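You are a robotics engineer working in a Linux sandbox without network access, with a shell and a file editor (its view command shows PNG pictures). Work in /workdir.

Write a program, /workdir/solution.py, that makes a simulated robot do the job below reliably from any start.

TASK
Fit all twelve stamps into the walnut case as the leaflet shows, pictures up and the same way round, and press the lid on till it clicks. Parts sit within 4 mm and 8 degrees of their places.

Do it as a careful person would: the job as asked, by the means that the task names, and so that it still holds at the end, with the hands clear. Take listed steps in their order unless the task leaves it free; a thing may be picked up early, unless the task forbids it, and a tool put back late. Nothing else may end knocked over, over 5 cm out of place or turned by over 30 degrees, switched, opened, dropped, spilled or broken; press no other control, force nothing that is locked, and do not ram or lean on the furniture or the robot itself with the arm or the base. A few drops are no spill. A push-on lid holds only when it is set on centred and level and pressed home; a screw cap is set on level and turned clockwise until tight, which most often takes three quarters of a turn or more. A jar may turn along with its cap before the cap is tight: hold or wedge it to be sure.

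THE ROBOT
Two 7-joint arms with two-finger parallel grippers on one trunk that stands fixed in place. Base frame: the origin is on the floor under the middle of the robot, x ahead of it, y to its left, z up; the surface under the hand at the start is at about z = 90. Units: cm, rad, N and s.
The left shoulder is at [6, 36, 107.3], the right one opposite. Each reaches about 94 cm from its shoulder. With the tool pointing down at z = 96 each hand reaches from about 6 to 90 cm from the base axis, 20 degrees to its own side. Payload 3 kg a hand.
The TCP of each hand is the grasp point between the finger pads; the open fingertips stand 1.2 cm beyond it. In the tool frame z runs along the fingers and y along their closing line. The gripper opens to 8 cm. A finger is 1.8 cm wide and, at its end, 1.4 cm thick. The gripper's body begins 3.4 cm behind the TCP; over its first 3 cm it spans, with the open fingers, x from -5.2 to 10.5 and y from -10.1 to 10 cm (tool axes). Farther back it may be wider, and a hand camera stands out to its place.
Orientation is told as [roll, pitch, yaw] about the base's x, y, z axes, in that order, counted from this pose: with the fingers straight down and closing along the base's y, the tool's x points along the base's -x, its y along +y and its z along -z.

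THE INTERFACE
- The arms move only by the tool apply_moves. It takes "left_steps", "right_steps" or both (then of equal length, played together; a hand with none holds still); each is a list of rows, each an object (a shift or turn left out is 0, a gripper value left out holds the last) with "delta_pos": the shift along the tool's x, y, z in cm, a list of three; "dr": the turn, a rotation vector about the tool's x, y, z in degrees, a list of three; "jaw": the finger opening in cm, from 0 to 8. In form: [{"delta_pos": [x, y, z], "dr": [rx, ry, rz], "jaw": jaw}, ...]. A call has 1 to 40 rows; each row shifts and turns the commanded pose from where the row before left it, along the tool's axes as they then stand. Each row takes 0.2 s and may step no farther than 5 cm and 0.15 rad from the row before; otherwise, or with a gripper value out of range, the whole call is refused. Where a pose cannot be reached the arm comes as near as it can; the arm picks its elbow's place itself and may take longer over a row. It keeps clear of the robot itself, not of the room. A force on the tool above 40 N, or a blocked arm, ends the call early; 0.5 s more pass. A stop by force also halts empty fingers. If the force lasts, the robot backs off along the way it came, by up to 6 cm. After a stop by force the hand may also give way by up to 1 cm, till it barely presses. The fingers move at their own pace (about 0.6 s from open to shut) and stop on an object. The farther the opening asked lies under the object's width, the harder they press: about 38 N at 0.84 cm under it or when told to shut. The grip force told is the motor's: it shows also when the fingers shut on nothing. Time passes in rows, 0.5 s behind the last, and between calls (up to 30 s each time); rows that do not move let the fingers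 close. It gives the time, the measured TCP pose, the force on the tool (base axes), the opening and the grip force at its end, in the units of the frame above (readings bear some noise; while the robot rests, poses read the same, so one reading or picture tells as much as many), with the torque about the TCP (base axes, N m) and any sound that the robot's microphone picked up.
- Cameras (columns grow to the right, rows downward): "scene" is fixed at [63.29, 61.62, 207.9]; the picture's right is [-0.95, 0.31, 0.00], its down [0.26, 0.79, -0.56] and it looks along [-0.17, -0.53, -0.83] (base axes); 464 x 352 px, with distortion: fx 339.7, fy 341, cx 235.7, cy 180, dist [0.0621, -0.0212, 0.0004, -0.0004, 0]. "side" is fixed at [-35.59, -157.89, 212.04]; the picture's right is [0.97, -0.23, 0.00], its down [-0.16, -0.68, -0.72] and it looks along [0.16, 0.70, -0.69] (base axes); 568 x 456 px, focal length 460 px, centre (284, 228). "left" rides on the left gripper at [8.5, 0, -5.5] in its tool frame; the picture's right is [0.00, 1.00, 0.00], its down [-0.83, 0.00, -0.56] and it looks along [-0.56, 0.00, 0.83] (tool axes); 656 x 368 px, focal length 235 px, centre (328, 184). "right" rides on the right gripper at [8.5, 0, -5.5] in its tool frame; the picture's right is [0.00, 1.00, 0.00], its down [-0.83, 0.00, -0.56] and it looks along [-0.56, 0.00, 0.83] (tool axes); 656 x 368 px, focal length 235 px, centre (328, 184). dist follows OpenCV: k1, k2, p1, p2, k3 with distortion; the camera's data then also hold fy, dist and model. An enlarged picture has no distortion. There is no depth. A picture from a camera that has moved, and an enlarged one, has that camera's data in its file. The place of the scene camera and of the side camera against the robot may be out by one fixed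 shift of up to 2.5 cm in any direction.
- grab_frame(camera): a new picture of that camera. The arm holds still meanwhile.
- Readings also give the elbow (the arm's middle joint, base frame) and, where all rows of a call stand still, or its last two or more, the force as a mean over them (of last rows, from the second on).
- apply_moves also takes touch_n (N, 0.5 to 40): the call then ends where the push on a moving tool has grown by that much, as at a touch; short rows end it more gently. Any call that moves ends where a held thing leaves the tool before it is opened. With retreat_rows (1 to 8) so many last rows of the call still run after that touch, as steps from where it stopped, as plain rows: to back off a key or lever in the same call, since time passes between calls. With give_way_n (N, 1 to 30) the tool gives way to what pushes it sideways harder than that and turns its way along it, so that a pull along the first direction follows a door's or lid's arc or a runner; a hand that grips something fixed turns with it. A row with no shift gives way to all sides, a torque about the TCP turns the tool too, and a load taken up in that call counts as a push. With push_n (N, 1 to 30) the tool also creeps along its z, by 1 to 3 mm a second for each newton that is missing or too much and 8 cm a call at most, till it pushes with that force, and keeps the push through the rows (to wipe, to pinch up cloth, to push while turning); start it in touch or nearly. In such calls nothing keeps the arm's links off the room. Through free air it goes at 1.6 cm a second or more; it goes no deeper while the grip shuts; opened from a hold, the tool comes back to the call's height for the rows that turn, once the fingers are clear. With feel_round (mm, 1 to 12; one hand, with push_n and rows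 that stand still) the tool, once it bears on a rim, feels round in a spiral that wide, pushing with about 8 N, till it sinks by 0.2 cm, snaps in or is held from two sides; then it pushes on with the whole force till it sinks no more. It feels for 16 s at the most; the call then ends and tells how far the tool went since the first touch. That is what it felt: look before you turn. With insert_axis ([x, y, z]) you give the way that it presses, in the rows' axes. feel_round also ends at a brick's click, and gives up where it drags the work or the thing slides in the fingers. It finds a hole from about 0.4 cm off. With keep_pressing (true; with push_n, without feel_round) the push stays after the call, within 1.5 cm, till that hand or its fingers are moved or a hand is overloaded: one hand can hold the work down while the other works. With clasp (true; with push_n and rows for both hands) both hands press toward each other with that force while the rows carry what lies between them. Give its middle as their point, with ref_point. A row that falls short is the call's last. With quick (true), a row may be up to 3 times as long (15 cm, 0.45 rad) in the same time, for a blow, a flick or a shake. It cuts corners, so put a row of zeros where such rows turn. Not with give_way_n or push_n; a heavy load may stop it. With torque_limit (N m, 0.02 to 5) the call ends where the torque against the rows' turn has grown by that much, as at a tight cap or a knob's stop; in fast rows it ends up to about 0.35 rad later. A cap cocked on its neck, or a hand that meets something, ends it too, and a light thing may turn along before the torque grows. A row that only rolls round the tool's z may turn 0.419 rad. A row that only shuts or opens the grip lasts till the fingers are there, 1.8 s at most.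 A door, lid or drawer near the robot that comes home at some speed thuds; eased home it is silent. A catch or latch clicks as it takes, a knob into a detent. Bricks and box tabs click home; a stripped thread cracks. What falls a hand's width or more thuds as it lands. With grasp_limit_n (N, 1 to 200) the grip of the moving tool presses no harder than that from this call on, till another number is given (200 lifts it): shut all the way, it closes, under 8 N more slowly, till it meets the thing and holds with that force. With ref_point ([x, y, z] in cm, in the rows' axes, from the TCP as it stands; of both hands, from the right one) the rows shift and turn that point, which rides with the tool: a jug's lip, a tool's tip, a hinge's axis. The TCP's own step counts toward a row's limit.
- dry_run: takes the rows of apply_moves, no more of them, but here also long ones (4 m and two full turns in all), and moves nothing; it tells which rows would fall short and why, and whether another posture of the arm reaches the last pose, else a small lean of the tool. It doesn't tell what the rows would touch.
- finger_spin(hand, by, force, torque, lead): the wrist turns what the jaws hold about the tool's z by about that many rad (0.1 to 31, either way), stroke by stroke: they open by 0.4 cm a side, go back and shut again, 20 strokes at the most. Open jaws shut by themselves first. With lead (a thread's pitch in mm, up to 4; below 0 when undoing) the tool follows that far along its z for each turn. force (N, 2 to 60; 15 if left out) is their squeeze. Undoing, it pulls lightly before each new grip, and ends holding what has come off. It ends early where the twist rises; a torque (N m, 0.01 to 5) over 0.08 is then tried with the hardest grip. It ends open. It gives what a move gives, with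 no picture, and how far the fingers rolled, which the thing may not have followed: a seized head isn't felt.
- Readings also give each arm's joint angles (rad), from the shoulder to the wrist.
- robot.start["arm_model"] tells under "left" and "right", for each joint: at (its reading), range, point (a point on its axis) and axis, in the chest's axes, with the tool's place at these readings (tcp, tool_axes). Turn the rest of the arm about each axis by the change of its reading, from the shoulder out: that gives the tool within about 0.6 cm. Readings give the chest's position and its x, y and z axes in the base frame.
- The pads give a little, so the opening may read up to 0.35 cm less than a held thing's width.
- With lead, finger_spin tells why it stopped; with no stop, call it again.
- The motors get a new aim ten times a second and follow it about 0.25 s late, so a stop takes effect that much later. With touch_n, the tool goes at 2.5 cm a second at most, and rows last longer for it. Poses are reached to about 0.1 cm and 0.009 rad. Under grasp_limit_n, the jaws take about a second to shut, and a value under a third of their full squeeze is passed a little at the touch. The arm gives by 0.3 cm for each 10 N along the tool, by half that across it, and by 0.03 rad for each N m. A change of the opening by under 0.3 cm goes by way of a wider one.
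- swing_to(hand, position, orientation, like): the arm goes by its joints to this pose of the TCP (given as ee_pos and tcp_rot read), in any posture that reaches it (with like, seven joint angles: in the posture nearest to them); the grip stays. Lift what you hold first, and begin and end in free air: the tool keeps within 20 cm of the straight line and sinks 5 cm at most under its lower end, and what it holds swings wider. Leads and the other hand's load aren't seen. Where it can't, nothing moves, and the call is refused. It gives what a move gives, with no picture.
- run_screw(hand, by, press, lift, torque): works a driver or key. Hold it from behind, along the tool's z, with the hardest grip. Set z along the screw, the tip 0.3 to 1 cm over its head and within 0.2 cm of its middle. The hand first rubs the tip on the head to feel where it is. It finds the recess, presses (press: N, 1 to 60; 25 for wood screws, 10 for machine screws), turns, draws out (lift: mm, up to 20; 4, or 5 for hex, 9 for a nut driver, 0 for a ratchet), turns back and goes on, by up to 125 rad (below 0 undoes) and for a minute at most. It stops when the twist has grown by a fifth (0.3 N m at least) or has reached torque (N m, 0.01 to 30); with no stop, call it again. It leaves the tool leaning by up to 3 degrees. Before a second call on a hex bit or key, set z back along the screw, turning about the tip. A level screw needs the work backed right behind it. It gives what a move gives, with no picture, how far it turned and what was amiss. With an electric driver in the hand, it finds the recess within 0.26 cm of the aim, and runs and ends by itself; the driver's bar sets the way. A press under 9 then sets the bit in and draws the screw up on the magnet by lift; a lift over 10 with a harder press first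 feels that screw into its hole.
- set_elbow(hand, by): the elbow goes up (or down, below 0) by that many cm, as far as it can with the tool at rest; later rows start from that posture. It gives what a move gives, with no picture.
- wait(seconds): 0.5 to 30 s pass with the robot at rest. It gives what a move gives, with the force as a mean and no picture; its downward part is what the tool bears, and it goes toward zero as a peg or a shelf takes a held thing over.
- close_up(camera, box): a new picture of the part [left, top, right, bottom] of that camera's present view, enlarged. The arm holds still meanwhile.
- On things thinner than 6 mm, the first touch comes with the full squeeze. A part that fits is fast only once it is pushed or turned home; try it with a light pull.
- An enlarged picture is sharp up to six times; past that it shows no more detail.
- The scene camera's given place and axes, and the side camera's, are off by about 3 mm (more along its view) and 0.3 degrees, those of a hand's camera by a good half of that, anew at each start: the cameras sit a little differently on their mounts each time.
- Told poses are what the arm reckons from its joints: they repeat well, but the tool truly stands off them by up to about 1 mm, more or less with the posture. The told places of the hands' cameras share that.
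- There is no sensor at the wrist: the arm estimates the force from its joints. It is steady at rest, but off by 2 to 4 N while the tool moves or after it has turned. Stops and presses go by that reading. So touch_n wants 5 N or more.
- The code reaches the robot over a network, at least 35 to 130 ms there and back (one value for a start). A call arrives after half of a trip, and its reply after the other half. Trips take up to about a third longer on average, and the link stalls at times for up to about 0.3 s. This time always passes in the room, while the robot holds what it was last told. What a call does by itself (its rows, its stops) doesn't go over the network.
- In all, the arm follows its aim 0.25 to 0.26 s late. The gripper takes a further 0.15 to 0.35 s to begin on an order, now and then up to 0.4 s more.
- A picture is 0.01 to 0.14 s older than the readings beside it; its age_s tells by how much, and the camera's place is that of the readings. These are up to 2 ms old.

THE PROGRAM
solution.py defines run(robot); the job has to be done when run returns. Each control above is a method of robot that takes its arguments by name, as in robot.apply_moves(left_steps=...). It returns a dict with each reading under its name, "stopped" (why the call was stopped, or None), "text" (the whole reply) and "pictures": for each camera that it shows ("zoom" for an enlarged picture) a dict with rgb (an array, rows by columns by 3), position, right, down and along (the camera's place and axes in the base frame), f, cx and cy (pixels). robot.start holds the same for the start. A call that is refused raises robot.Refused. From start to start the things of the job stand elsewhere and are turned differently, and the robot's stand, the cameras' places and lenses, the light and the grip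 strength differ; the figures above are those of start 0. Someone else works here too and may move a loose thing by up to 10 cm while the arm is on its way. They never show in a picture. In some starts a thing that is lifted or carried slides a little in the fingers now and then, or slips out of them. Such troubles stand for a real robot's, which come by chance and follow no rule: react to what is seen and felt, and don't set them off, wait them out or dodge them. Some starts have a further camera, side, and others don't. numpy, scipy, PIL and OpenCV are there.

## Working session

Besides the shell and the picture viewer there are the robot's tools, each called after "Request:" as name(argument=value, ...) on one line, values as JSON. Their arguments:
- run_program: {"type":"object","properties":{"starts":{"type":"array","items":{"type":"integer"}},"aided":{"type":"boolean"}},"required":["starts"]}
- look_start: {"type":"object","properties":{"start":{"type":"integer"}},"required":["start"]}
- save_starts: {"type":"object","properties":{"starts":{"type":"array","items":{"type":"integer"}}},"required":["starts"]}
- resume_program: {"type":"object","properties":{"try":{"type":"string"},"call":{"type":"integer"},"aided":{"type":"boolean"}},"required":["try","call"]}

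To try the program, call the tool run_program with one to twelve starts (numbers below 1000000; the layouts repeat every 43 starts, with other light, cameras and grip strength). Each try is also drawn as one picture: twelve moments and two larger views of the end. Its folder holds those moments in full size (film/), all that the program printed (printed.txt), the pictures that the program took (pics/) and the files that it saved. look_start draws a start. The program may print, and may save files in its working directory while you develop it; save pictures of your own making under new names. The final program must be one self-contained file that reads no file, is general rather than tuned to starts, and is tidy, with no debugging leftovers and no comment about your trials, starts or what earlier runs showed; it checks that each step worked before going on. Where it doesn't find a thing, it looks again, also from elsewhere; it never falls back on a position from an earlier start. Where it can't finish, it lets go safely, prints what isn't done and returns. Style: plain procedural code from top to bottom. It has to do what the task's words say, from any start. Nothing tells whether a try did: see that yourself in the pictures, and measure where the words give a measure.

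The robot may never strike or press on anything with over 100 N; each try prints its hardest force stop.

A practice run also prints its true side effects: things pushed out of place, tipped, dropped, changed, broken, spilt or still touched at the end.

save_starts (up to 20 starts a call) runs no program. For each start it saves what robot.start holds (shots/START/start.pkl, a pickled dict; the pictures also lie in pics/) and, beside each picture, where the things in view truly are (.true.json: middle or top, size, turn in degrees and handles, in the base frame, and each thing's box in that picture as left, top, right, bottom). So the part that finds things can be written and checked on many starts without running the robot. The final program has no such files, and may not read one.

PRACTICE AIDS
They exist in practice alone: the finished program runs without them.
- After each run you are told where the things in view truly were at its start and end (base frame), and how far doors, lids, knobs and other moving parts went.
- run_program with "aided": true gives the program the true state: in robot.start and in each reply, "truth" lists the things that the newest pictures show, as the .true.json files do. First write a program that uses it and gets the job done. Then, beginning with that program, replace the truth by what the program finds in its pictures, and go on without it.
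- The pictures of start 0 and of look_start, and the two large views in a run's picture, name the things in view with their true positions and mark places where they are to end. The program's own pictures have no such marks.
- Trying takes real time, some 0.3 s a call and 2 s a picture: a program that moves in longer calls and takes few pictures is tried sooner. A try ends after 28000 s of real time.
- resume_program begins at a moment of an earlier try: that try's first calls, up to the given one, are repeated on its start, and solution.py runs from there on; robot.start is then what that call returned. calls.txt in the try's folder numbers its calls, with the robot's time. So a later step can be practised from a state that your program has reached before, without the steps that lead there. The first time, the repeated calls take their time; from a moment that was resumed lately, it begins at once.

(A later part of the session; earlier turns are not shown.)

```bash
cd /workdir/dev && cat src/30_vision.py src/40_motion.py
```

```text
# ---------------------------------------------------------------- measuring in pictures

def tone(rgb):
    """Colours on a log scale, where a shadow only adds a constant."""
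    return np.log(np.asarray(rgb, np.float32) + 8)


def make_view(picture, mount, opening):
    """A hand camera's picture with the camera's and the hand's pose."""
    axes = np.c_[picture["right"], picture["down"], picture["along"]]
    told = make_pose(picture["position"], Rotation.from_matrix(axes).as_matrix())
    hand = told @ inverse(CAMERA_MOUNT)
    return {"rgb": np.asarray(picture["rgb"], np.float32), "camera": hand @ mount, "hand": hand,
            "f": picture["f"], "centre": np.array([picture["cx"], picture["cy"]]) - 0.5,
            "blinds": finger_boxes(hand, opening, 0.12)}


def project(view, points):
    local = carry(inverse(view["camera"]), points)
    return view["centre"] + view["f"] * local[..., :2] / np.maximum(local[..., 2:], 0.5)


def in_frame(view, pixels, border=3):
    return ((pixels > border) & (pixels < np.array(view["rgb"].shape[1::-1]) - 1 - border)).all(-1)


def in_sight(view, points, boxes=()):
    return in_frame(view, project(view, points)) & ~hidden(view["camera"][:3, 3], points, [*view["blinds"], *boxes])


def sample(image, pixels):
    return cv2.remap(image, pixels.astype(np.float32), None, cv2.INTER_LINEAR, borderMode=cv2.BORDER_REPLICATE)


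def facing_edges(view, model, pose):
    edges = model["edges"]
    to_eye = carry(inverse(pose), view["camera"][:3, 3]) - edges[:, :1]
    return edges[((edges[:, 3:5] * to_eye).sum(2) > 0).all(1)]


def visible_edges(view, model, pose, boxes):
    """The edges of a model that show, with their pixels, their normals in the picture and the pixels to a cm."""
    edges = facing_edges(view, model, pose)
    points = carry(pose, edges[:, 0])
    keep = in_sight(view, points, [*boxes, *carry_boxes(pose, model["solids"])])
    edges, points = edges[keep], points[keep]
    pixels = project(view, points)
    along, across = [project(view, points + 0.05 * edges[:, k] @ pose[:3, :3].T) - pixels for k in (1, 2)]
    normal = unit(along)[:, ::-1] * (1, -1)
    normal *= np.sign((normal * across).sum(1, keepdims=True))
    return edges, pixels, normal, view["f"] / carry(inverse(view["camera"]), points)[:, 2]


def likeness(change, edges):
    """How well changes of tone, a row of them for each edge, agree with the change across that edge."""
    expected = tone(edges[:, 6:]) - tone(edges[:, 5:6])
    agreement = (change * unit(expected)).sum(2)
    stray = np.linalg.norm(change - agreement[..., None] * unit(expected), axis=2)
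    outline = (edges[:, 6:] == COLOURS["anything"]).all(2)
    return np.where(outline, np.tanh(np.linalg.norm(change, axis=2)),
                    (agreement - 0.7 * stray) / np.linalg.norm(expected, axis=2))


def match_edges(view, model, pose, reach, boxes):
    """Seek each visible edge of the model up to `reach` to either side of where the pose puts it.

    Gives the number of edges that aren't hidden or lost in glare and, for those found, rows of the model's
    point, the picture's normal, the found pixel, the pixels to a cm and the way in which glare spreads over it.
    """
    edges, pixels, normal, zoom = visible_edges(view, model, pose, boxes)
    if len(edges) < 4:
        return 0, np.zeros((0, 9))
    span = np.maximum(reach * zoom, 1.6)
    steps = np.arange(-np.ceil(span.max()) - 5, np.ceil(span.max()) + 5.1, 0.5)
    line = pixels[:, None] + steps[:, None] * normal[:, None]
    profile = sum(sample(view["rgb"], line + k * normal[:, None, ::-1] * (1, -1)) for k in (-0.8, 0, 0.8)) / 3

    # The likeliest place is where the colour changes in the way that the model says.
    shades = tone(profile)
    score = likeness(np.roll(shades, -3, 1) - np.roll(shades, 3, 1), edges)
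    score *= np.where(abs(steps) <= span[:, None], 1 - 0.3 * (steps / span[:, None]) ** 2, 0)
    best = steps[score.argmax(1)]

    # The exact place is the middle of the slope there.
    behind, ahead = [profile[np.arange(len(edges)), (score.argmax(1) + k) % len(steps)] for k in (-4, 4)]
    contrast = (profile * unit(ahead - behind)[:, None]).sum(2)
    slope = np.maximum(np.gradient(contrast, axis=1), 0) ** 2 + 1e-9
    for _ in range(4):
        weight = slope * np.exp(-0.5 * ((steps - best[:, None]) / 1.1) ** 2)
        best = (weight * steps).sum(1) / weight.sum(1)
    found, lost = score.max(1) > 0.16, profile[:, abs(steps) < 3].min((1, 2)) > 215
    glare = (unit(ahead - behind) ** 2 * (1.0 * (behind > 247) - (ahead > 247))).sum(1)
    return (found | ~lost).sum(), np.c_[edges[:, 0], normal, pixels + best[:, None] * normal, zoom, glare][found]


def edge_misfits(view, matches, pose):
    """How far found edges lie from the model's (cm), and how a nudge of the pose changes that."""
    to_camera = inverse(view["camera"]) @ pose
    local = carry(to_camera, matches[:, :3])
    normal, ray = matches[:, 3:5], local[:, :2] / local[:, 2:]
    misfit = ((matches[:, 5:7] - view["centre"] - view["f"] * ray) * normal).sum(1) / matches[:, 7]
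    pull = np.c_[normal, -(normal * ray).sum(1)] @ to_camera[:3, :3]
    return misfit, np.c_[pull, np.cross(matches[:, :3], pull)]


def fit(views, model, guess, doubt, reach=0.3, boxes=()):
    """Refine a pose by the model's edges. `doubt` is how unsure the guess is, along and about its axes.

    How far glare spreads is fitted along with it. Gives the pose, the share of visible edges that
    agree, and the share that is visible.
    """
    pose, bloom, prior = guess, 0.0, np.diag(1 / np.square([*doubt, 0.5]))
    reaches = [r for r in (1.0, 0.6, 0.4, 0.25, 0.15) if r < reach]
    for reach in [reach, *reaches, 0.09, 0.06]:
        counts, matches = zip(*[match_edges(view, model, pose, reach, boxes) for view in views])
        zoom, glare = np.vstack(matches)[:, 7:].T
        noise, seen = 0.012 + 0.3 / zoom, counts[0] / (len(facing_edges(views[0], model, pose)) + 1)
        if len(noise) < 12:
            return {"pose": guess, "match": 0.0, "seen": seen}
        for slack in reach * np.array([0.6, 0.4, 0.25, 0.15]):
            misfit, pull = map(np.concatenate, zip(*[edge_misfits(v, m, pose) for v, m in zip(views, matches)]))
            misfit, pull = misfit - bloom * glare / zoom, np.c_[pull, glare / zoom]
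            weight = 1 / (1 + (misfit / np.maximum(slack, 2 * noise)) ** 2) ** 2 / (1.5 * noise) ** 2
            back = inverse(pose) @ guess
            back = np.r_[back[:3, 3], Rotation.from_matrix(back[:3, :3]).as_rotvec(), -bloom]
            step = np.linalg.solve(pull.T @ (pull * weight[:, None]) + prior, pull.T @ (weight * misfit) + prior @ back)
            pose, bloom = pose @ nudge(step[:6]), bloom + step[6]
    return {"pose": pose, "match": (abs(misfit) < 2.2 * noise).sum() / sum(counts), "seen": seen}


def likely_poses(view, model, guess, spread, boxes):
    """The poses within `spread` of a guess at which the picture is most like the model's edges."""
    parts = visible_edges(view, model, guess, boxes)
    edges, _, normal, zoom = [part[::len(part) // 120 + 1] for part in parts]
    if len(edges) < 12:
        return []
    marks = np.arange(-spread, spread + 0.01, 0.1)
    changes = grid(marks, marks, [0], [0], [0], np.arange(-2, 3) * 0.12 / abs(edges[:, 0]).max())
    points = edges[:, :1] + changes[:, :3] + np.cross(changes[:, 3:], edges[:, :1])
    pixels, shades = project(view, carry(guess, points)), tone(view["rgb"])
    step = (normal * np.maximum(0.07 * zoom, 1.2)[:, None])[:, None]
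    score = likeness(sample(shades, pixels + step) - sample(shades, pixels - step), edges)
    score = np.clip(score, 0, 0.5).mean(0).reshape(len(marks), len(marks), -1)
    peaks = score * (score == ndimage.maximum_filter(score, (3, 3, 9)))
    return [guess @ nudge(change) for change in changes[np.argsort(-peaks.ravel())[:3]]]


def best_fit(view, model, guess, doubt, spread, boxes=()):
    """The fit from a guess or, unless that is near perfect, the best one within `spread` of it."""
    fits = [fit([view], model, guess, doubt, 0.25, boxes)]
    if fits[0]["match"] < 0.88:
        fits += [fit([view], model, pose, doubt, 0.15, boxes)
                 for pose in likely_poses(view, model, guess, spread, boxes)]
    return max(fits, key=lambda found: found["match"] - 0.05 * np.linalg.norm((found["pose"] - guess)[:3, 3]))


def looks(rgb, pitch, white, by_stripes):
    """A top view in terms that light and shadow change little: its tint plus its detail.

    To find a thing by its stripes, changes of tint count for more and the tint itself for less.
    """
    tint_changes, tint_itself, grain = (3, 0.3, 0.2) if by_stripes else (0, 1.3, 0.14)
    shades = tone(rgb) - tone(white)
    grey = shades.mean(2, keepdims=True)
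    tint = shades - grey
    detail = grey + tint_changes * tint
    detail -= cv2.GaussianBlur(detail, (0, 0), (0.4 if by_stripes else 0.6) / pitch)
    detail /= np.sqrt(cv2.GaussianBlur((detail ** 2).sum(2), (0, 0), 0.6 / pitch) + grain ** 2)[..., None]
    return detail + tint_itself * tint / np.sqrt((tint ** 2).sum(2, keepdims=True) + 0.3 ** 2)


def search(view, template, middle, reach, count, slope=np.eye(4), lift=0.0):
    """The poses within `reach` of a place at which a template matches best, with their scores.

    The thing lies level on the counter unless a turn is given as its `slope`, or a `lift`.
    """
    pitch, centre = template["pitch"], np.array([*middle[:2], COUNTER_Z + template["face_z"] + lift])
    ray = unit(centre - view["camera"][:3, 3])
    if ray @ slope[:3, 2] > -0.4:
        return []
    axes = slope[:2, :2] - np.outer(ray[:2] / ray[2], slope[2, :2])
    radius = int(np.linalg.norm(template["half"]) * np.linalg.norm(axes, 2) / pitch) + 1
    size = fft.next_fast_len(2 * (int(reach / pitch) + radius), True)
    marks = (np.arange(size) - size / 2) * pitch
    points = centre + grid(marks, marks, [0]).reshape(size, size, 3)
    top_view = sample(view["rgb"], project(view, points))
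    image = looks(top_view, pitch, LAMPLIGHT, template["by_stripes"]).transpose(2, 0, 1)
    spectra = fft.rfft2(np.vstack([image, (image ** 2).sum(0, keepdims=True)]))
    marks = np.arange(radius, -radius - 1, -1) * pitch
    offsets = grid(marks, marks).reshape(len(marks), len(marks), 2) @ np.linalg.inv(axes).T
    scores = []
    for yaw in template["yaws"]:
        local = offsets @ level_pose(0, yaw)[:2, :2]
        mask = (abs(local) < template["half"]).all(2)
        face = sample(template["looks"], (local + template["half"] + 2) * 10 - 0.5).transpose(2, 0, 1) * mask
        products = spectra * fft.rfft2(np.vstack([face, mask[None]]), (size, size))
        shared, whole = fft.irfft2([products[:3].sum(0), products[3]], (size, size))[:, 2 * radius:, 2 * radius:]
        scores.append(2 * shared / (whole + (face ** 2).sum()))
    best, yaws = np.max(scores, 0), template["yaws"][np.argmax(scores, 0)]
    points = points[radius:-radius, radius:-radius]
    peaks = (best == ndimage.maximum_filter(best, 5)) & in_frame(view, project(view, points))
    return [(best[i, j], shifted(slope @ level_pose(0, yaws[i, j]), points[i, j]) @ template["origin"])
            for i, j in np.argwhere(peaks)[np.argsort(-best[peaks])[:count]]]

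# ---------------------------------------------------------------- moving the hands

def hand_pose(position, yaw, lean, roll=0.0):
    """A lean over 0 raises the hand's camera and points the fingers toward the camera's side."""
    return make_pose(position, Rotation.from_euler("xyz", [roll, lean, yaw]).as_matrix() @ FINGERS_DOWN)


def hand_angles(hand, pose):
    """A hand's yaw, lean and roll, with the yaw counted within the turn of its wrist."""
    roll, lean, yaw = Rotation.from_matrix(pose[:3, :3] @ FINGERS_DOWN).as_euler("xyz")
    middle = easy_yaw(hand, pose)
    return np.array([middle + wrap(yaw - middle), lean, roll])


def easy_yaw(hand, pose):
    """The yaw at which the last joint stands in the middle of its range."""
    out = pose[:3, 3] - HAND_LENGTH * pose[:3, 2] - SHOULDER * (1, SIDE[hand], 1)
    return np.arctan2(out[1], out[0]) - SIDE[hand] * np.pi / 4


def way_between(hand, start, goal, step):
    a, b = [np.r_[pose[:3, 3], hand_angles(hand, pose)] for pose in (start, goal)]
    count = int(max(np.linalg.norm((b - a)[:3]) / step, np.linalg.norm((b - a)[3:]) / 0.135)) + 1
    return [hand_pose(row[:3], *row[3:]) for row in np.linspace(a, b, count + 1)[1:]]


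def told_pose(job, hand):
    roll, lean, yaw = job.reading[hand + "_tcp_rot"]
    return hand_pose(job.reading[hand + "_ee_pos"], yaw, lean, roll)


def move(job, hand, goals, step=4.0, jaw=None, **options):
    """Take a hand through some poses. Tells whether it got there without a stop."""
    poses = [job.aim[hand]]
    for goal in goals:
        if not np.allclose(goal, poses[-1]):
            poses += way_between(hand, poses[-1], goal, step)
    rows = []
    for before, after in zip(poses, poses[1:] + poses[-1:]):
        change = inverse(before) @ after
        rows.append({"delta_pos": change[:3, 3].tolist(),
                     "dr": Rotation.from_matrix(change[:3, :3]).as_rotvec(degrees=True).tolist()})
    if jaw is not None:
        rows[0]["jaw"] = float(jaw)
    for first in range(0, len(rows), 40):
        job.reading = job.robot.apply_moves(**{hand + "_steps": rows[first:first + 40]}, **options)
        aim, told = poses[:first + 41][-1], told_pose(job, hand)
        miss = max(np.linalg.norm((told - aim)[:3, 3]), 12 * turn_of(inverse(aim) @ told))
        job.aim[hand] = told if job.reading["stopped"] or miss > 0.22 else aim
        if miss > 0.22: print("  MISS", six(inverse(aim) @ told), [l for l in job.reading["text"].split("\n") if "reach" in l or "row" in l])  # DEV
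        if job.reading["stopped"] or miss > 0.7:
            return False
    return True


def take_view(job, hand, points=None):
    """A picture from a hand's camera, enlarged on some points if they are given."""
    if points is None:
        picture = job.robot.grab_frame(camera=hand)["pictures"][hand]
    else:
        lens = job.robot.start["pictures"][hand]
        whole = {"camera": told_pose(job, hand) @ job.mount[hand], "f": lens["f"], "centre": (lens["cx"], lens["cy"])}
        pixels, size = project(whole, points), np.array(lens["rgb"].shape[1::-1])
        low = np.clip(pixels.min(0), 0, size - 60)
        high = np.clip(pixels.max(0), low + 60, size)
        picture = job.robot.close_up(camera=hand, box=[int(v) for v in (*low, *high)])["pictures"]["zoom"]
    return make_view(picture, job.mount[hand], job.reading[hand + "_grip_width"])


def measure_mount(picture):
    """Where a hand's camera sits on its mount, from where it sees the open fingertips."""
    view = dict(make_view(picture, CAMERA_MOUNT, 8), camera=np.eye(4), blinds=[])
    found = fit([view], fingertip_model(), np.eye(4), [1, 1, 1, 1e-4, 1e-4, 1e-4], 0.6)
    return CAMERA_MOUNT @ inverse(found["pose"]) if found["match"] > 0.5 else CAMERA_MOUNT


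def spare_reach(hand, pose):
    """How much farther the arm could stretch at a pose; below 0 also where the wrist can't turn so far."""
    out = (pose[:3, 3] - SHOULDER * (1, SIDE[hand], 1)) @ pose[:3, :3] - (0, 0, HAND_LENGTH)
    stretch = np.hypot(out[2], np.linalg.norm(out[:2]) - WRIST_OFFSET)
    twist = abs(hand_angles(hand, pose)[0] - easy_yaw(hand, pose))
    return min(ARM_LENGTH - stretch, 12 * (3.0 - twist))


def within_reach(hand, pose, spare):
    inward = unit((SHOULDER * (1, SIDE[hand], 1) - pose[:3, 3]) * (1, 1, 0))
    return shifted(pose, inward * 1.2 * max(spare - spare_reach(hand, pose), 0))


def obstacles(job, without=()):
    poses = job.poses | {name: job.poses["case"] @ pose for name, pose in job.packed.items()}
    return [box for name, pose in poses.items() if name not in without for box in carry_boxes(pose, shape_of(name))]


def route(job, hand, goal):
    """A way up, across and down to a pose that keeps the hand and its load clear of all known things."""
    start, body, least_z = job.aim[hand], hand_boxes(np.eye(4), 8), CARRY_Z + 7
    if job.held:
        body += carry_boxes(job.in_hand, shape_of(job.held))
        least_z = CARRY_Z + start[2, 3] - lowest(carry_boxes(start, body))
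    things, routes = obstacles(job, [job.held]), []
    for rise, farthest in grid([0, 3, 8], [200, 82, 72]):
        z = max(least_z, min(start[2, 3], goal[2, 3])) + rise
        above = [raised(pose, max(z - pose[2, 3], 0)) for pose in (start, goal)]
        drawn_back = [shifted(pose, (farthest - pose[0, 3], 0, 0)) for pose in above if pose[0, 3] > farthest]
        stations = [above[0], *drawn_back, above[1]]
        across = [within_reach(hand, pose, 1) for a, b in zip(stations, stations[1:])
                  for pose in way_between(hand, a, b, 3)]
        room = min(clearance(carry_boxes(pose, body), things) for pose in across)
        routes.append((room, [within_reach(hand, above[0], 0.2), *across, goal]))
        if room > 0.6:
            break
    return max(routes, key=lambda entry: entry[0])[1]


def is_wound(job, hand):
    """Whether the joints that turn an arm about its length have drifted toward their ends."""
    return (abs(np.array(job.reading[hand + "_joint angles"][:5:2])) > (1.7, 1.7, 2.3)).any()


def unwind(job, hand):
    """Bring an arm back to a plain posture, high over the counter."""
    yaw = hand_angles(hand, job.aim[hand])[0]
    move(job, hand, route(job, hand, hand_pose((68, 30 * SIDE[hand], 112), yaw, 0.1)))
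    if job.reading["stopped"]:
        return
    try:
        job.reading = job.robot.swing_to(hand=hand, position=job.reading[hand + "_ee_pos"],
                                         orientation=job.reading[hand + "_tcp_rot"], like=PLAIN_POSTURE)
    except job.robot.Refused as e: print("  REFUSED", e); return  # DEV
    except job.robot.Refused:
        return
    print("  UNWOUND", job.reading[hand + "_joint angles"])  # DEV
    job.aim[hand] = told_pose(job, hand)


def travel(job, hand, goal, jaw=None):
    """Take a hand to a pose by a clear route, after the other hand has made room. Tells whether it got there."""
    if job.at_work != hand:
        park(job)
    job.at_work = hand
    arrived = move(job, hand, route(job, hand, goal), jaw=jaw)
    if not job.reading["stopped"] and is_wound(job, hand):
        unwind(job, hand)
        arrived = False
    return arrived or not job.reading["stopped"] and move(job, hand, route(job, hand, goal))


def park(job):
    hand = job.at_work
    travel(job, hand, hand_pose((54, 68 * SIDE[hand], 109), -2.0 * SIDE[hand], 0.1))


def set_jaw(job, hand, opening, **options):
    job.reading = job.robot.apply_moves(**{hand + "_steps": [{"jaw": float(opening)}]}, **options)
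    return job.reading[hand + "_grip_width"]


def look_at(job, point, distance, preferred=None):
    """Bring a camera over a point: the preferred hand's, or the one at work, if it can. Gives that hand, or None."""
    options = []
    for hand in SIDE:
        now = hand_angles(hand, job.aim[hand])[0]
        for yaw, more_lean in grid(now + np.arange(12) * np.pi / 6, [0, 0.2]):
            pose = hand_pose(0, yaw, CAMERA_DOWN + more_lean)
            pose = shifted(pose, point - carry(pose @ CAMERA_MOUNT, (0, -0.1 * distance, distance)))
            if spare_reach(hand, pose) > 2 and clearance(hand_boxes(pose, 8), obstacles(job)) > 2:
                cost = (abs(hand_angles(hand, pose)[0] - now) + 2 * abs(wrap(yaw - np.pi)) + 20 * more_lean
                        + 3 * (hand != job.at_work) - 30 * (hand == preferred))
                options.append((cost, hand, pose))
    for _, hand, pose in sorted(options, key=lambda option: option[0])[:3]:
        if travel(job, hand, pose, jaw=8):
            return hand
    return None
```

```bash
cd /workdir/dev && cat src/50_find.py src/60_carry.py
```

```text
# ---------------------------------------------------------------- finding the things

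def is_sure(found, least=0.6):
    return found["match"] > least and found["seen"] > 0.2


def corners_of(name, pose, margin):
    half = (stamp_half(name) if name in LEAFLET else CASE_HALF) + margin
    return carry(pose, np.c_[rectangle(half), np.zeros(4)])


def loose_things(job, place, reach):
    """The stamps outside their seats, and the lid, within `reach` of a place, the nearest first."""
    distances = {name: np.linalg.norm(pose[:2, 3] - place[:2]) for name, pose in job.poses.items()}
    return [name for name in sorted(distances, key=distances.get)
            if distances[name] < reach and name not in ("case", "leaflet")]


def shows_rubber(view, name, pose):
    """A stamp's red underside bears the same picture as its top, but there the bar is red too."""
    if name not in LEAFLET:
        return False
    bar = carry(pose, grid([-0.4, 0, 0.4], [0.2 - stamp_half(name)[1]], [0]))
    red, green, _ = sample(view["rgb"], project(view, bar[None]))[0].mean(0)
    return red > 1.55 * green


def spot(job, hand, view, names, middle, reach):
    """Search a picture for things that lie on the counter and confirm each in an enlarged one.

    Gives the names that are still missing.
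    """
    hints = [(score, name, pose) for name in names
             for score, pose in search(view, job.models[name]["template"], middle, reach, 3)]
    missing = list(names)
    for score, name, pose in best_hints(hints):
        least_score, least_match = (0.4, 0.72) if name in LEAFLET else (0.55, 0.6)
        if name not in missing or score < least_score or not in_sight(view, corners_of(name, pose, -0.3)).all():
            continue
        model, others = job.models[name], obstacles(job, missing)
        ways_round = [pose, pose @ level_pose(0, np.pi)] if name in LEAFLET else [pose]
        if clearance(carry_boxes(pose, shape_of(name)), others) < -0.45:
            continue
        if name in LEAFLET and score + max(fit([view], model, way, LYING)["match"] for way in ways_round) < 1.05:
            continue
        close = take_view(job, hand, corners_of(name, pose, 1.5))
        found = max((best_fit(close, model, way, LYING, 1.0, others) for way in ways_round), key=itemgetter("match"))
        print("  spot", name, round(score, 2), pose[:2, 3], found["match"], found["seen"], "FLIPPED" * int(turn_of(inverse(pose) @ found["pose"]) > 2))  # DEV
        lies_flat = abs(found["pose"][2, 3] - pose[2, 3]) < 0.4 and tilt_of(found["pose"]) < 0.03
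        if is_sure(found, least_match) and (not lies_flat or shows_rubber(close, name, found["pose"])): print("     NOT FLAT OR RUBBER", six(inverse(pose) @ found["pose"]))  # DEV
        if is_sure(found, least_match) and lies_flat and not shows_rubber(close, name, found["pose"]):
            job.poses[name], job.tumbled[name] = found["pose"], False
            missing.remove(name)
    return missing


def middle_of(name, pose):
    return (pose @ shape_of(name)[0][0])[:3, 3]


def surroundings(name, place):
    return place + grid([-1, 1], [-1, 1], [0]) * (np.linalg.norm(shape_of(name)[0][1]) + 1.5)


def best_hints(hints, count=None):
    return sorted(hints, key=lambda hint: -hint[0])[:count]


def likely_places(view, name, templates, middle, looked_at):
    """Four places that are worth a closer look for a fallen thing. Each look in vain counts against a place."""
    hints, places = [], []
    for score, pose in [hint for template in templates for hint in search(view, template, middle, 14, 8)]:
        place = middle_of(name, pose)
        hints.append((score - 0.08 * sum(np.linalg.norm(place - other) < 2.5 for other in looked_at), place))
    for _, place in best_hints(hints):
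        if in_sight(view, place[None])[0] and all(np.linalg.norm((place - other)[:2]) > 2.5 for other in places):
            places.append(place)
    return places[:4]


def fallen_fits(job, view, close, name, templates, place):
    """Fits of a thing near a place, with any face up, level or tilted, on the counter or on top of others."""
    tilt, fits = 0.5 if name in LEAFLET else 0.25, []
    slopes = [nudge([0, 0, 0, tilt * np.cos(way), tilt * np.sin(way), 0]) for way in np.arange(6) * np.pi / 3]
    for template in templates:
        hints = [hint for slope in [np.eye(4), *slopes] for lift in (0.2, 2.6)
                 for hint in search(view, template, place, 2.2, 1, slope, lift) if hint[0] > 0.38]
        resting = [hint for hint in search(view, template, place, 2.6, 8, lift=0.3) if is_borne(job, name, hint[1])]
        tumbled = template is not templates[0]
        model = job.blocks[name] if tumbled else job.models[name]
        for score, pose in best_hints(hints, 3) + resting[:1]:
            found = best_fit(close, model, pose, FALLEN, 0.4)
            if is_sure(found, 0.5) and (tumbled or not shows_rubber(close, name, found["pose"])):
                fits.append(found | {"model": model, "tumbled": tumbled, "score": score})
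    return fits


def is_borne(job, name, pose, unsure=()):
    """Whether a thing that lay so would rest on something, and not be inside what is surely there."""
    boxes = carry_boxes(pose, shape_of(name))
    return (clearance(boxes, [COUNTER, *obstacles(job)]) < 0.8
            and clearance(boxes, [COUNTER, *obstacles(job, unsure)]) > -0.8)


def spot_fallen(job, hand, view, name, middle, unsure, looked_at):
    """Search a picture for a thing that has fallen, and measure it from two places. Tells whether it was found."""
    templates = job.blocks[name]["templates"] if name in LEAFLET else [job.models[name]["template"]]
    leads, finds = [], []
    for place in likely_places(view, name, templates, middle, looked_at):
        looked_at.append(place)
        close = take_view(job, hand, surroundings(name, place))
        fits = fallen_fits(job, view, close, name, templates, place)
        leads += [(place, close, fits)] if fits else []
    aside = job.aim[hand][:3, :2] @ (-4, 6) * (1, 1, 0) + UP
    if not leads or not travel(job, hand, within_reach(hand, shifted(job.aim[hand], aside), 1)):
        return False
    for place, close, fits in leads:
        views = [close, take_view(job, hand, surroundings(name, place))]
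        for found in fits:
            found |= fit(views, found["model"], found["pose"], FALLEN, 0.4)
            if found["match"] > 0.6: print("    lead", name, "B" if found["tumbled"] else "P", round(found["score"], 2), round(found["match"], 2), round(clearance(carry_boxes(found["pose"], shape_of(name)), [COUNTER, *obstacles(job)]), 2), round(np.degrees(tilt_of(found["pose"]))), truth(name, found["pose"]))  # DEV
            least_match, least_seen = (0.62, 0.3) if found["tumbled"] else (max(0.78, 1.4 - found["score"]), 0.7)
            if found["match"] > least_match and found["seen"] > least_seen and is_borne(job, name, found["pose"], unsure):
                finds.append(found)
    if finds:
        found = max(finds, key=lambda found: found["match"] + found["score"])
        print("  FALLEN", name, found["tumbled"], round(found["match"], 2), found["pose"][:3, 3], round(np.degrees(tilt_of(found["pose"]))), truth(name, found["pose"]))  # DEV
        job.poses[name], job.tumbled[name] = found["pose"], found["tumbled"] or not is_upright(found["pose"])
    return bool(finds)


def survey(job, names):
    """Look along the counter, from one place after another, for the leaflet and the named things."""
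    missing, leaflet_score = list(names), 0.6
    for x, lean, offset in ((62, 0.84, 0), (74, 0.6, 10), (56, 0.84, -8)):
        for hand, y in (("left", 4), ("left", 26), ("right", -18), ("right", -42)):
            y += offset
            pose = hand_pose(0, np.pi + 0.008 * (y - np.clip(y, -25, 25)), lean)
            if not travel(job, hand, shifted(pose, (x, y, 125) - carry(pose, CAMERA_MOUNT[:3, 3])), jaw=8):
                continue
            view = take_view(job, hand)
            for score, pose in search(view, job.models["leaflet"]["template"], (88, max(y, -18)), 16, 1):
                print("  leaflet", score, pose[:2, 3])  # DEV
                if score > leaflet_score:
                    leaflet_score, job.poses["leaflet"] = score, pose
            missing = spot(job, hand, view, missing, (76, y), 30)
            if not missing and "leaflet" in job.poses:
                return


def model_of(job, name):
    """A stamp that has tumbled off its rubber is measured by its block, and anything else by its print."""
    return job.blocks[name] if job.tumbled[name] else job.models[name]


def track(job, view, name):
    """Measure a loose thing anew where it was last seen. Tells whether it is still there."""
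    pose = job.poses[name]
    lies_flat = tilt_of(pose) < 0.03 and lowest(carry_boxes(pose, shape_of(name))) < COUNTER_Z + 0.3
    found = best_fit(view, model_of(job, name), pose, LYING if lies_flat else ASKEW, 1.0, obstacles(job, [name]))
    print("  track", name, round(found["match"], 2), round(found["seen"], 2), (found["pose"] - job.poses[name])[:3, 3], "" if lies_flat else (round(np.degrees(tilt_of(found["pose"]))), truth(name, found["pose"])))  # DEV
    if is_sure(found):
        job.poses[name] = found["pose"]
    return is_sure(found)


def find_again(job, name):
    """Look for a thing that isn't where it was: round that place, and then ever farther from it."""
    place = np.r_[job.poses.pop(name, job.aim[job.at_work])[:2, 3], COUNTER_Z + 2]
    others = sorted(grid([64, 81], np.arange(-60, 50, 20), [place[2]]), key=lambda at: np.linalg.norm(at - place))
    sights = [(place + (x, y, 0), place) for x, y in ((0, 0), (-5, 7), (-5, -7), (6, 0), (-11, 0))]
    looked_at = []
    for over, middle in sights + list(zip(others, others)):
        hand = look_at(job, over, 26)
        if not hand:
            continue
        view = take_view(job, hand)
        strayed = [other for other in loose_things(job, middle, 12) if not track(job, view, other)]
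        missing = spot(job, hand, view, [name, *strayed], middle, 16)
        if name not in missing:
            return True
        if name != "case" and spot_fallen(job, hand, view, name, middle, missing, looked_at):
            return True
    return False


def find_case(job):
    """Look for the case after it has moved: by a stamp in it, if it holds one."""
    packed, job.packed = job.packed, {}
    marker = next(iter(packed), "case")
    job.poses[marker] = job.poses.pop("case")
    if not find_again(job, marker):
        return False
    case = job.poses.pop(marker) @ inverse(packed.get(marker, np.eye(4)))
    job.poses["case"], job.packed = level_pose((*case[:2, 3], COUNTER_Z), yaw_of(case)), packed
    return True


def filled_case_model(job):
    """The case together with the stamps that are in it."""
    edges, solids = [job.models["case"]["edges"]], list(job.models["case"]["solids"])
    for name, pose in job.packed.items():
        edges.append(carry_edges(pose, job.models[name]["edges"][::2]))
        solids += swollen(carry_boxes(raised(pose, -0.15), shape_of(name)), (0.2, 0.2, 0))
    return {"edges": np.vstack(edges), "solids": solids}


# ---------------------------------------------------------------- taking things up and setting them down

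def tip_drop(lean):
    """How far the fingertips' lowest point is under the TCP."""
    return 1.25 * np.cos(lean) + 0.92 * abs(np.sin(lean))


def knob_grips():
    """The ways to hold the lid: a cost, the hand's pose in the lid's frame, and the width between the pads."""
    return [(3 * lean + abs(np.cos(yaw)), hand_pose((0, 0, tip_drop(lean) + 0.3), yaw, lean), 2 * KNOB_RADIUS)
            for lean, yaw in np.radians(grid([0, 10, 20, 30, 40, 48], np.arange(0, 360, 15)))]


def stamp_grips(name, pose, rough):
    """The same for a stamp that lies so. Rough grips, by any face and also askew, only serve to move it aside."""
    grips, (middle, half) = [], shape_of(name)[0]
    turns = np.radians(grid([0] + rough * [15, -15, 30, -30, 40, -40], [20, 10, 30, 0, 40] + rough * [47, 54, -20],
                            [0] + rough * [10, -10]))
    for axes in Rotation.create_group("O").as_matrix():
        if pose[2, :3] @ axes[:, 2] < 0.4 or axes[2, 2] < 0.5 and is_upright(pose):
            continue
        length, width, height = 2 * half @ abs(axes)
        alongs = [0] + int(length > 3) * [length / 4, -length / 4] + rough * [length / 2 - 0.5, 0.5 - length / 2]
        for skew, lean, roll in turns:
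            turn = nudge([0, 0, 0, roll, 0, 0]) @ hand_pose(0, skew, lean)
            span = (width + 1.84 * abs(np.sin(skew))) / np.cos(skew) + abs(roll)
            for along, depth in grid(alongs, [0.8, 0.5]):
                if span < 7 and abs(along) + abs(np.tan(skew)) * width / 2 < length / 2 - 0.3:
                    z = height / 2 + tip_drop(lean) - depth - abs(roll) * width / 2
                    grip = middle @ make_pose(0, axes) @ shifted(turn, (along, 0, z))
                    cost = (4 * abs(lean - 0.35) + 14 * (abs(skew) + abs(roll)) + 20 * (0.8 - depth) + abs(along)
                            + 4 * (abs(along) > length / 4) + 8 * abs((pose @ grip)[2, 1]))
                    grips.append((cost, grip, span))
    return grips


def release_height(job, name, grip, width, target):
    """How far over its place a thing has to be let go for the fingers to stay clear of the rest."""
    others = [COUNTER, *obstacles(job, [name])]
    for height in (0.05, 0.15, 0.3, 0.45, 0.6, 0.75, 0.9, 1.0, 1.1):
        hand = raised(target, height) @ grip
        if clearance(hand_boxes(hand, width) + finger_boxes(hand, width + 0.7), others) > 0.08:
            return height
    return None


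def resting_pose(job, name):
    """A thing's pose, set flat if it lies nearly so."""
    pose = job.poses[name]
    if not job.tumbled[name]:
        return pose if tilt_of(pose) > 0.08 else levelled(pose)
    middle, turn = middle_of(name, pose), turn_between(pose[:3, abs(pose[2, :3]).argmax()], UP)
    return pose if turn_of(turn) > 0.2 else shifted(turn @ shifted(pose, -middle), middle)


def plan_grip(job, name, targets, rough=False):
    """The best hand and grip that take a thing from where it lies to one of some places, or None."""
    source, others, best = resting_pose(job, name), [COUNTER, *obstacles(job, [name])], None
    grips = knob_grips() if name == "lid" else stamp_grips(name, source, rough)
    for number, (own_cost, grip, width) in sorted(enumerate(grips), key=lambda entry: entry[1][0]):
        if best and own_cost > best.cost:
            break
        hands = [hand for hand in SIDE if spare_reach(hand, source @ grip) > 0.3]
        if not hands or clearance(hand_boxes(source @ grip, width + 0.6), others) < 0.08:
            continue
        gap = next((gap for gap in (1.6, 1.0) if clearance(finger_boxes(source @ grip, width + gap), others) > 0.3), 0.6)
        for hand in hands:
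            for rank, target in enumerate(targets):
                spare = min(spare_reach(hand, raised(pose @ grip, z)) for pose in (source, target) for z in (0, 5))
                yaws = [hand_angles(hand, pose)[0] for pose in (job.aim[hand], source @ grip, target @ grip)]
                cost = (own_cost + 0.3 * rank + 0.6 * max(4 - spare, 0) + 2 * (1.6 - gap)
                        + 0.4 * abs(np.diff(yaws)).sum() + 0.5 * (hand != job.at_work)
                        + 1.5 * job.tried_grips.count((name, hand, number)))
                if spare < 0.3 or best and cost > best.cost:
                    continue
                height = release_height(job, name, grip, width, target)
                if height is not None and not (best and cost + height > best.cost):
                    best = SimpleNamespace(cost=cost + height, hand=hand, number=number, grip=grip, width=width,
                                           opening=min(width + gap, 8), source=source, target=target)
    return best


def is_holding(job):
    return job.reading[job.at_work + "_grip_width"] > 1


def measure_held(job, view):
    """Measure how the held thing sits in the fingers. Tells whether it is still there."""
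    closing = abs(job.in_hand[1, :3])
    guess, model = view["hand"] @ job.in_hand, model_of(job, job.held)
    loose = best_fit(view, model, guess, np.r_[0.4, 0.4, 0.4, 0.01 + 0.1 * closing], 0.4)
    firm = fit([view], model, guess, np.r_[0.3, 0.3, 0.08, 0.004, 0.004, 0.02])
    slid = turn_of(inverse(guess) @ loose["pose"]) > 0.05 or loose["match"] > firm["match"] + 0.08
    found = loose if slid else firm
    print("  held", round(firm["match"], 2), round(firm["seen"], 2), six(inverse(guess) @ firm["pose"]), "loose", round(loose["match"], 2), six(inverse(guess) @ loose["pose"]))  # DEV
    if is_sure(found):
        job.in_hand = inverse(view["hand"]) @ found["pose"]
    return is_sure(found) and is_holding(job)


def let_go(job, hand, opening):
    job.poses[job.held] = told_pose(job, hand) @ job.in_hand
    job.held = None
    set_jaw(job, hand, min(opening, 8))
    move(job, hand, [raised(job.aim[hand], 2.5)], step=1.3)


def squeezed(name, in_hand, width):
    """How a thing comes to sit between the pads: in their middle and, if the opening says so, flat against them."""
    axis = abs(in_hand[1, :3]).argmax()
    if name in LEAFLET and width < 2 * shape_of(name)[0][1][axis] + 0.1:
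        in_hand = turn_between(in_hand[:3, axis], (0, 1, 0)) @ in_hand
    gripped = in_hand @ shape_of(name)[-1][0]
    return shifted(in_hand, (0, -gripped[1, 3], 0))


def pick_up(job, name, plan):
    """Grip a thing as planned. Tells whether the hand holds it."""
    hand = plan.hand
    print(name, show(plan))  # DEV
    job.tried_grips.append((name, hand, plan.number))
    if not travel(job, hand, raised(plan.source @ plan.grip, 3.2), jaw=plan.opening):
        return False
    if not track(job, take_view(job, hand), name):
        return False
    source = resting_pose(job, name)
    grasp = source @ plan.grip
    if move(job, hand, [raised(grasp, 2.2), grasp], step=1, touch_n=10):
        width = set_jaw(job, hand, 0)
        print("  grip", width, plan.width)  # DEV
        if 1.5 < width < plan.width + 0.25:
            job.held, job.in_hand = name, squeezed(name, inverse(told_pose(job, hand)) @ source, width)
            return True
        set_jaw(job, hand, min(max(width + 1, plan.opening), 8))
    move(job, hand, [raised(job.aim[hand], 3)])
    return False


def free_places(job, name, attitude):
    """Poses on the bare counter, among the other things and in easy reach: a snug place and a roomy one."""
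    others, radius = obstacles(job, [name]), np.linalg.norm(job.models[name]["template"]["half"])
    (near, right), (far, left) = job.area
    places = grid(np.arange(near, far, 1.5), np.arange(right, left, 1.5), [COUNTER_Z])
    rooms = [clearance([make_box(make_pose(place), (-radius, -radius, 0), (radius, radius, 3))], others)
             for place in places]
    stretch = np.linalg.norm(abs(places[:, :2]) - SHOULDER[:2], axis=1)
    drawbacks = (0.1 * np.linalg.norm(places[:, :2] - (62, 0), axis=1) + np.maximum(stretch - 72, 0)
                 + np.maximum(near + radius - 3 - places[:, 0], 0))
    attitude = make_pose(0, attitude[:3, :3])
    attitude = raised(attitude, -lowest(carry_boxes(attitude, shape_of(name))))
    return [level_pose(places[np.argmax(np.minimum(rooms, ample) - drawbacks)], turn * np.pi / 3) @ attitude
            for ample in (2.5, 9) for turn in (0, 1, -1, 2, -2, 3)]


def set_down(job, plan, targets):
    """Free the hand: put what it still holds at the first of some poses that it gets to, or else back."""
    hand, grip, height = plan.hand, inverse(job.in_hand), None
    for target in [*targets, plan.source]:
        if not is_holding(job):
            break
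        height = release_height(job, job.held, grip, plan.width, target)
        if height and spare_reach(hand, target @ grip) > 0 and travel(job, hand, raised(target @ grip, 4)):
            break
    if is_holding(job):
        measure_held(job, take_view(job, hand))
        drop = lowest(carry_boxes(job.aim[hand] @ job.in_hand, shape_of(job.held))) - COUNTER_Z - (height or 0)
        move(job, hand, [raised(job.aim[hand], -drop)], step=0.5, touch_n=8)
    let_go(job, hand, plan.width + 0.8)


def ways_to_lie(job, name):
    """How to set a thing down: upright; if it has tumbled, rolled so far that it tips on, or else as it lies."""
    if is_upright(job.poses[name]):
        return [levelled(job.poses["case"])]
    up, half, axes = job.poses[name][2, :3], stamp_half(name), np.eye(3)
    side = abs(up[:2]).argmax()
    rolls = [np.cross(axes[side], UP) * np.sign(up[side]) * 0.6 * np.arctan(2 * half[side] / STAMP_HEIGHT)]
    if up[2] < -0.7:
        rolls = [axes[axis] * roll for axis in np.argsort(-half) for roll in (1.92, -1.92)]
    return [nudge([0, 0, 0, *roll]) for roll in rolls] + [job.poses[name]]


def slide_free(job, name):
    """Draw a hemmed-in stamp to where it has more room, with the shut fingertips on its top."""
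    boxes, others = carry_boxes(resting_pose(job, name), shape_of(name)), obstacles(job, [name])
    marks, top = np.arange(-3, 3.1, 0.5), boxes[0][0][:3, 3] + (boxes[0][0][2, 3] - lowest(boxes)) * UP
    ways = [way for way in grid(marks, marks, [0]) if clearance(carry_boxes(make_pose(way), boxes), others) > -0.4]
    rooms = [clearance(carry_boxes(make_pose(way), boxes), obstacles(job, [name, "case"])) for way in ways]
    touches = [(hand, hand_pose(top + tip_drop(lean) * UP, yaw, lean))
               for lean, yaw in grid([0, 0.3], np.arange(12) * np.pi / 6) for hand in SIDE]
    for hand, touch in touches if ways else []:
        if spare_reach(hand, touch) < 3 or clearance(hand_boxes(touch, 0), others) < 0.1:
            continue
        print("SLIDE", hand, ways[np.argmax(rooms)], max(rooms))  # DEV
        if travel(job, hand, raised(touch, 1.5), jaw=0):
            move(job, hand, [raised(touch, -0.6)], step=0.2, touch_n=5)
            move(job, hand, [shifted(job.aim[hand], ways[np.argmax(rooms)])], step=0.3, push_n=6)
            move(job, hand, [raised(job.aim[hand], 3)], step=1)
        return find_again(job, name)
    return False


def shift_aside(job, name):
    """Move a thing to where it can be gripped from all sides; if it is hemmed in, move a neighbour or slide it."""
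    for mover in loose_things(job, job.poses[name][:3, 3], 8):
        for attitude in ways_to_lie(job, mover):
            plan = plan_grip(job, mover, free_places(job, mover, attitude), rough=True)
            if not plan:
                continue
            print("ASIDE", round(np.degrees(tilt_of(attitude))))  # DEV
            if not pick_up(job, mover, plan):
                return find_again(job, mover)
            set_down(job, plan, [plan.target])
            stands = not job.tumbled[mover] and is_near(job.poses[mover], plan.target, 0.4)
            return stands or find_again(job, mover)
    return name in LEAFLET and slide_free(job, name)


def fetch(job, name, targets):
    """Take up a thing in a grip that suits one of its targets. Gives the plan of that grip, or None."""
    for _ in range(8):
        plan = not job.tumbled[name] and plan_grip(job, name, targets)
        if plan and pick_up(job, name, plan):
            return plan
        if not (find_again(job, name) if plan else shift_aside(job, name)):
            break
    return None
```

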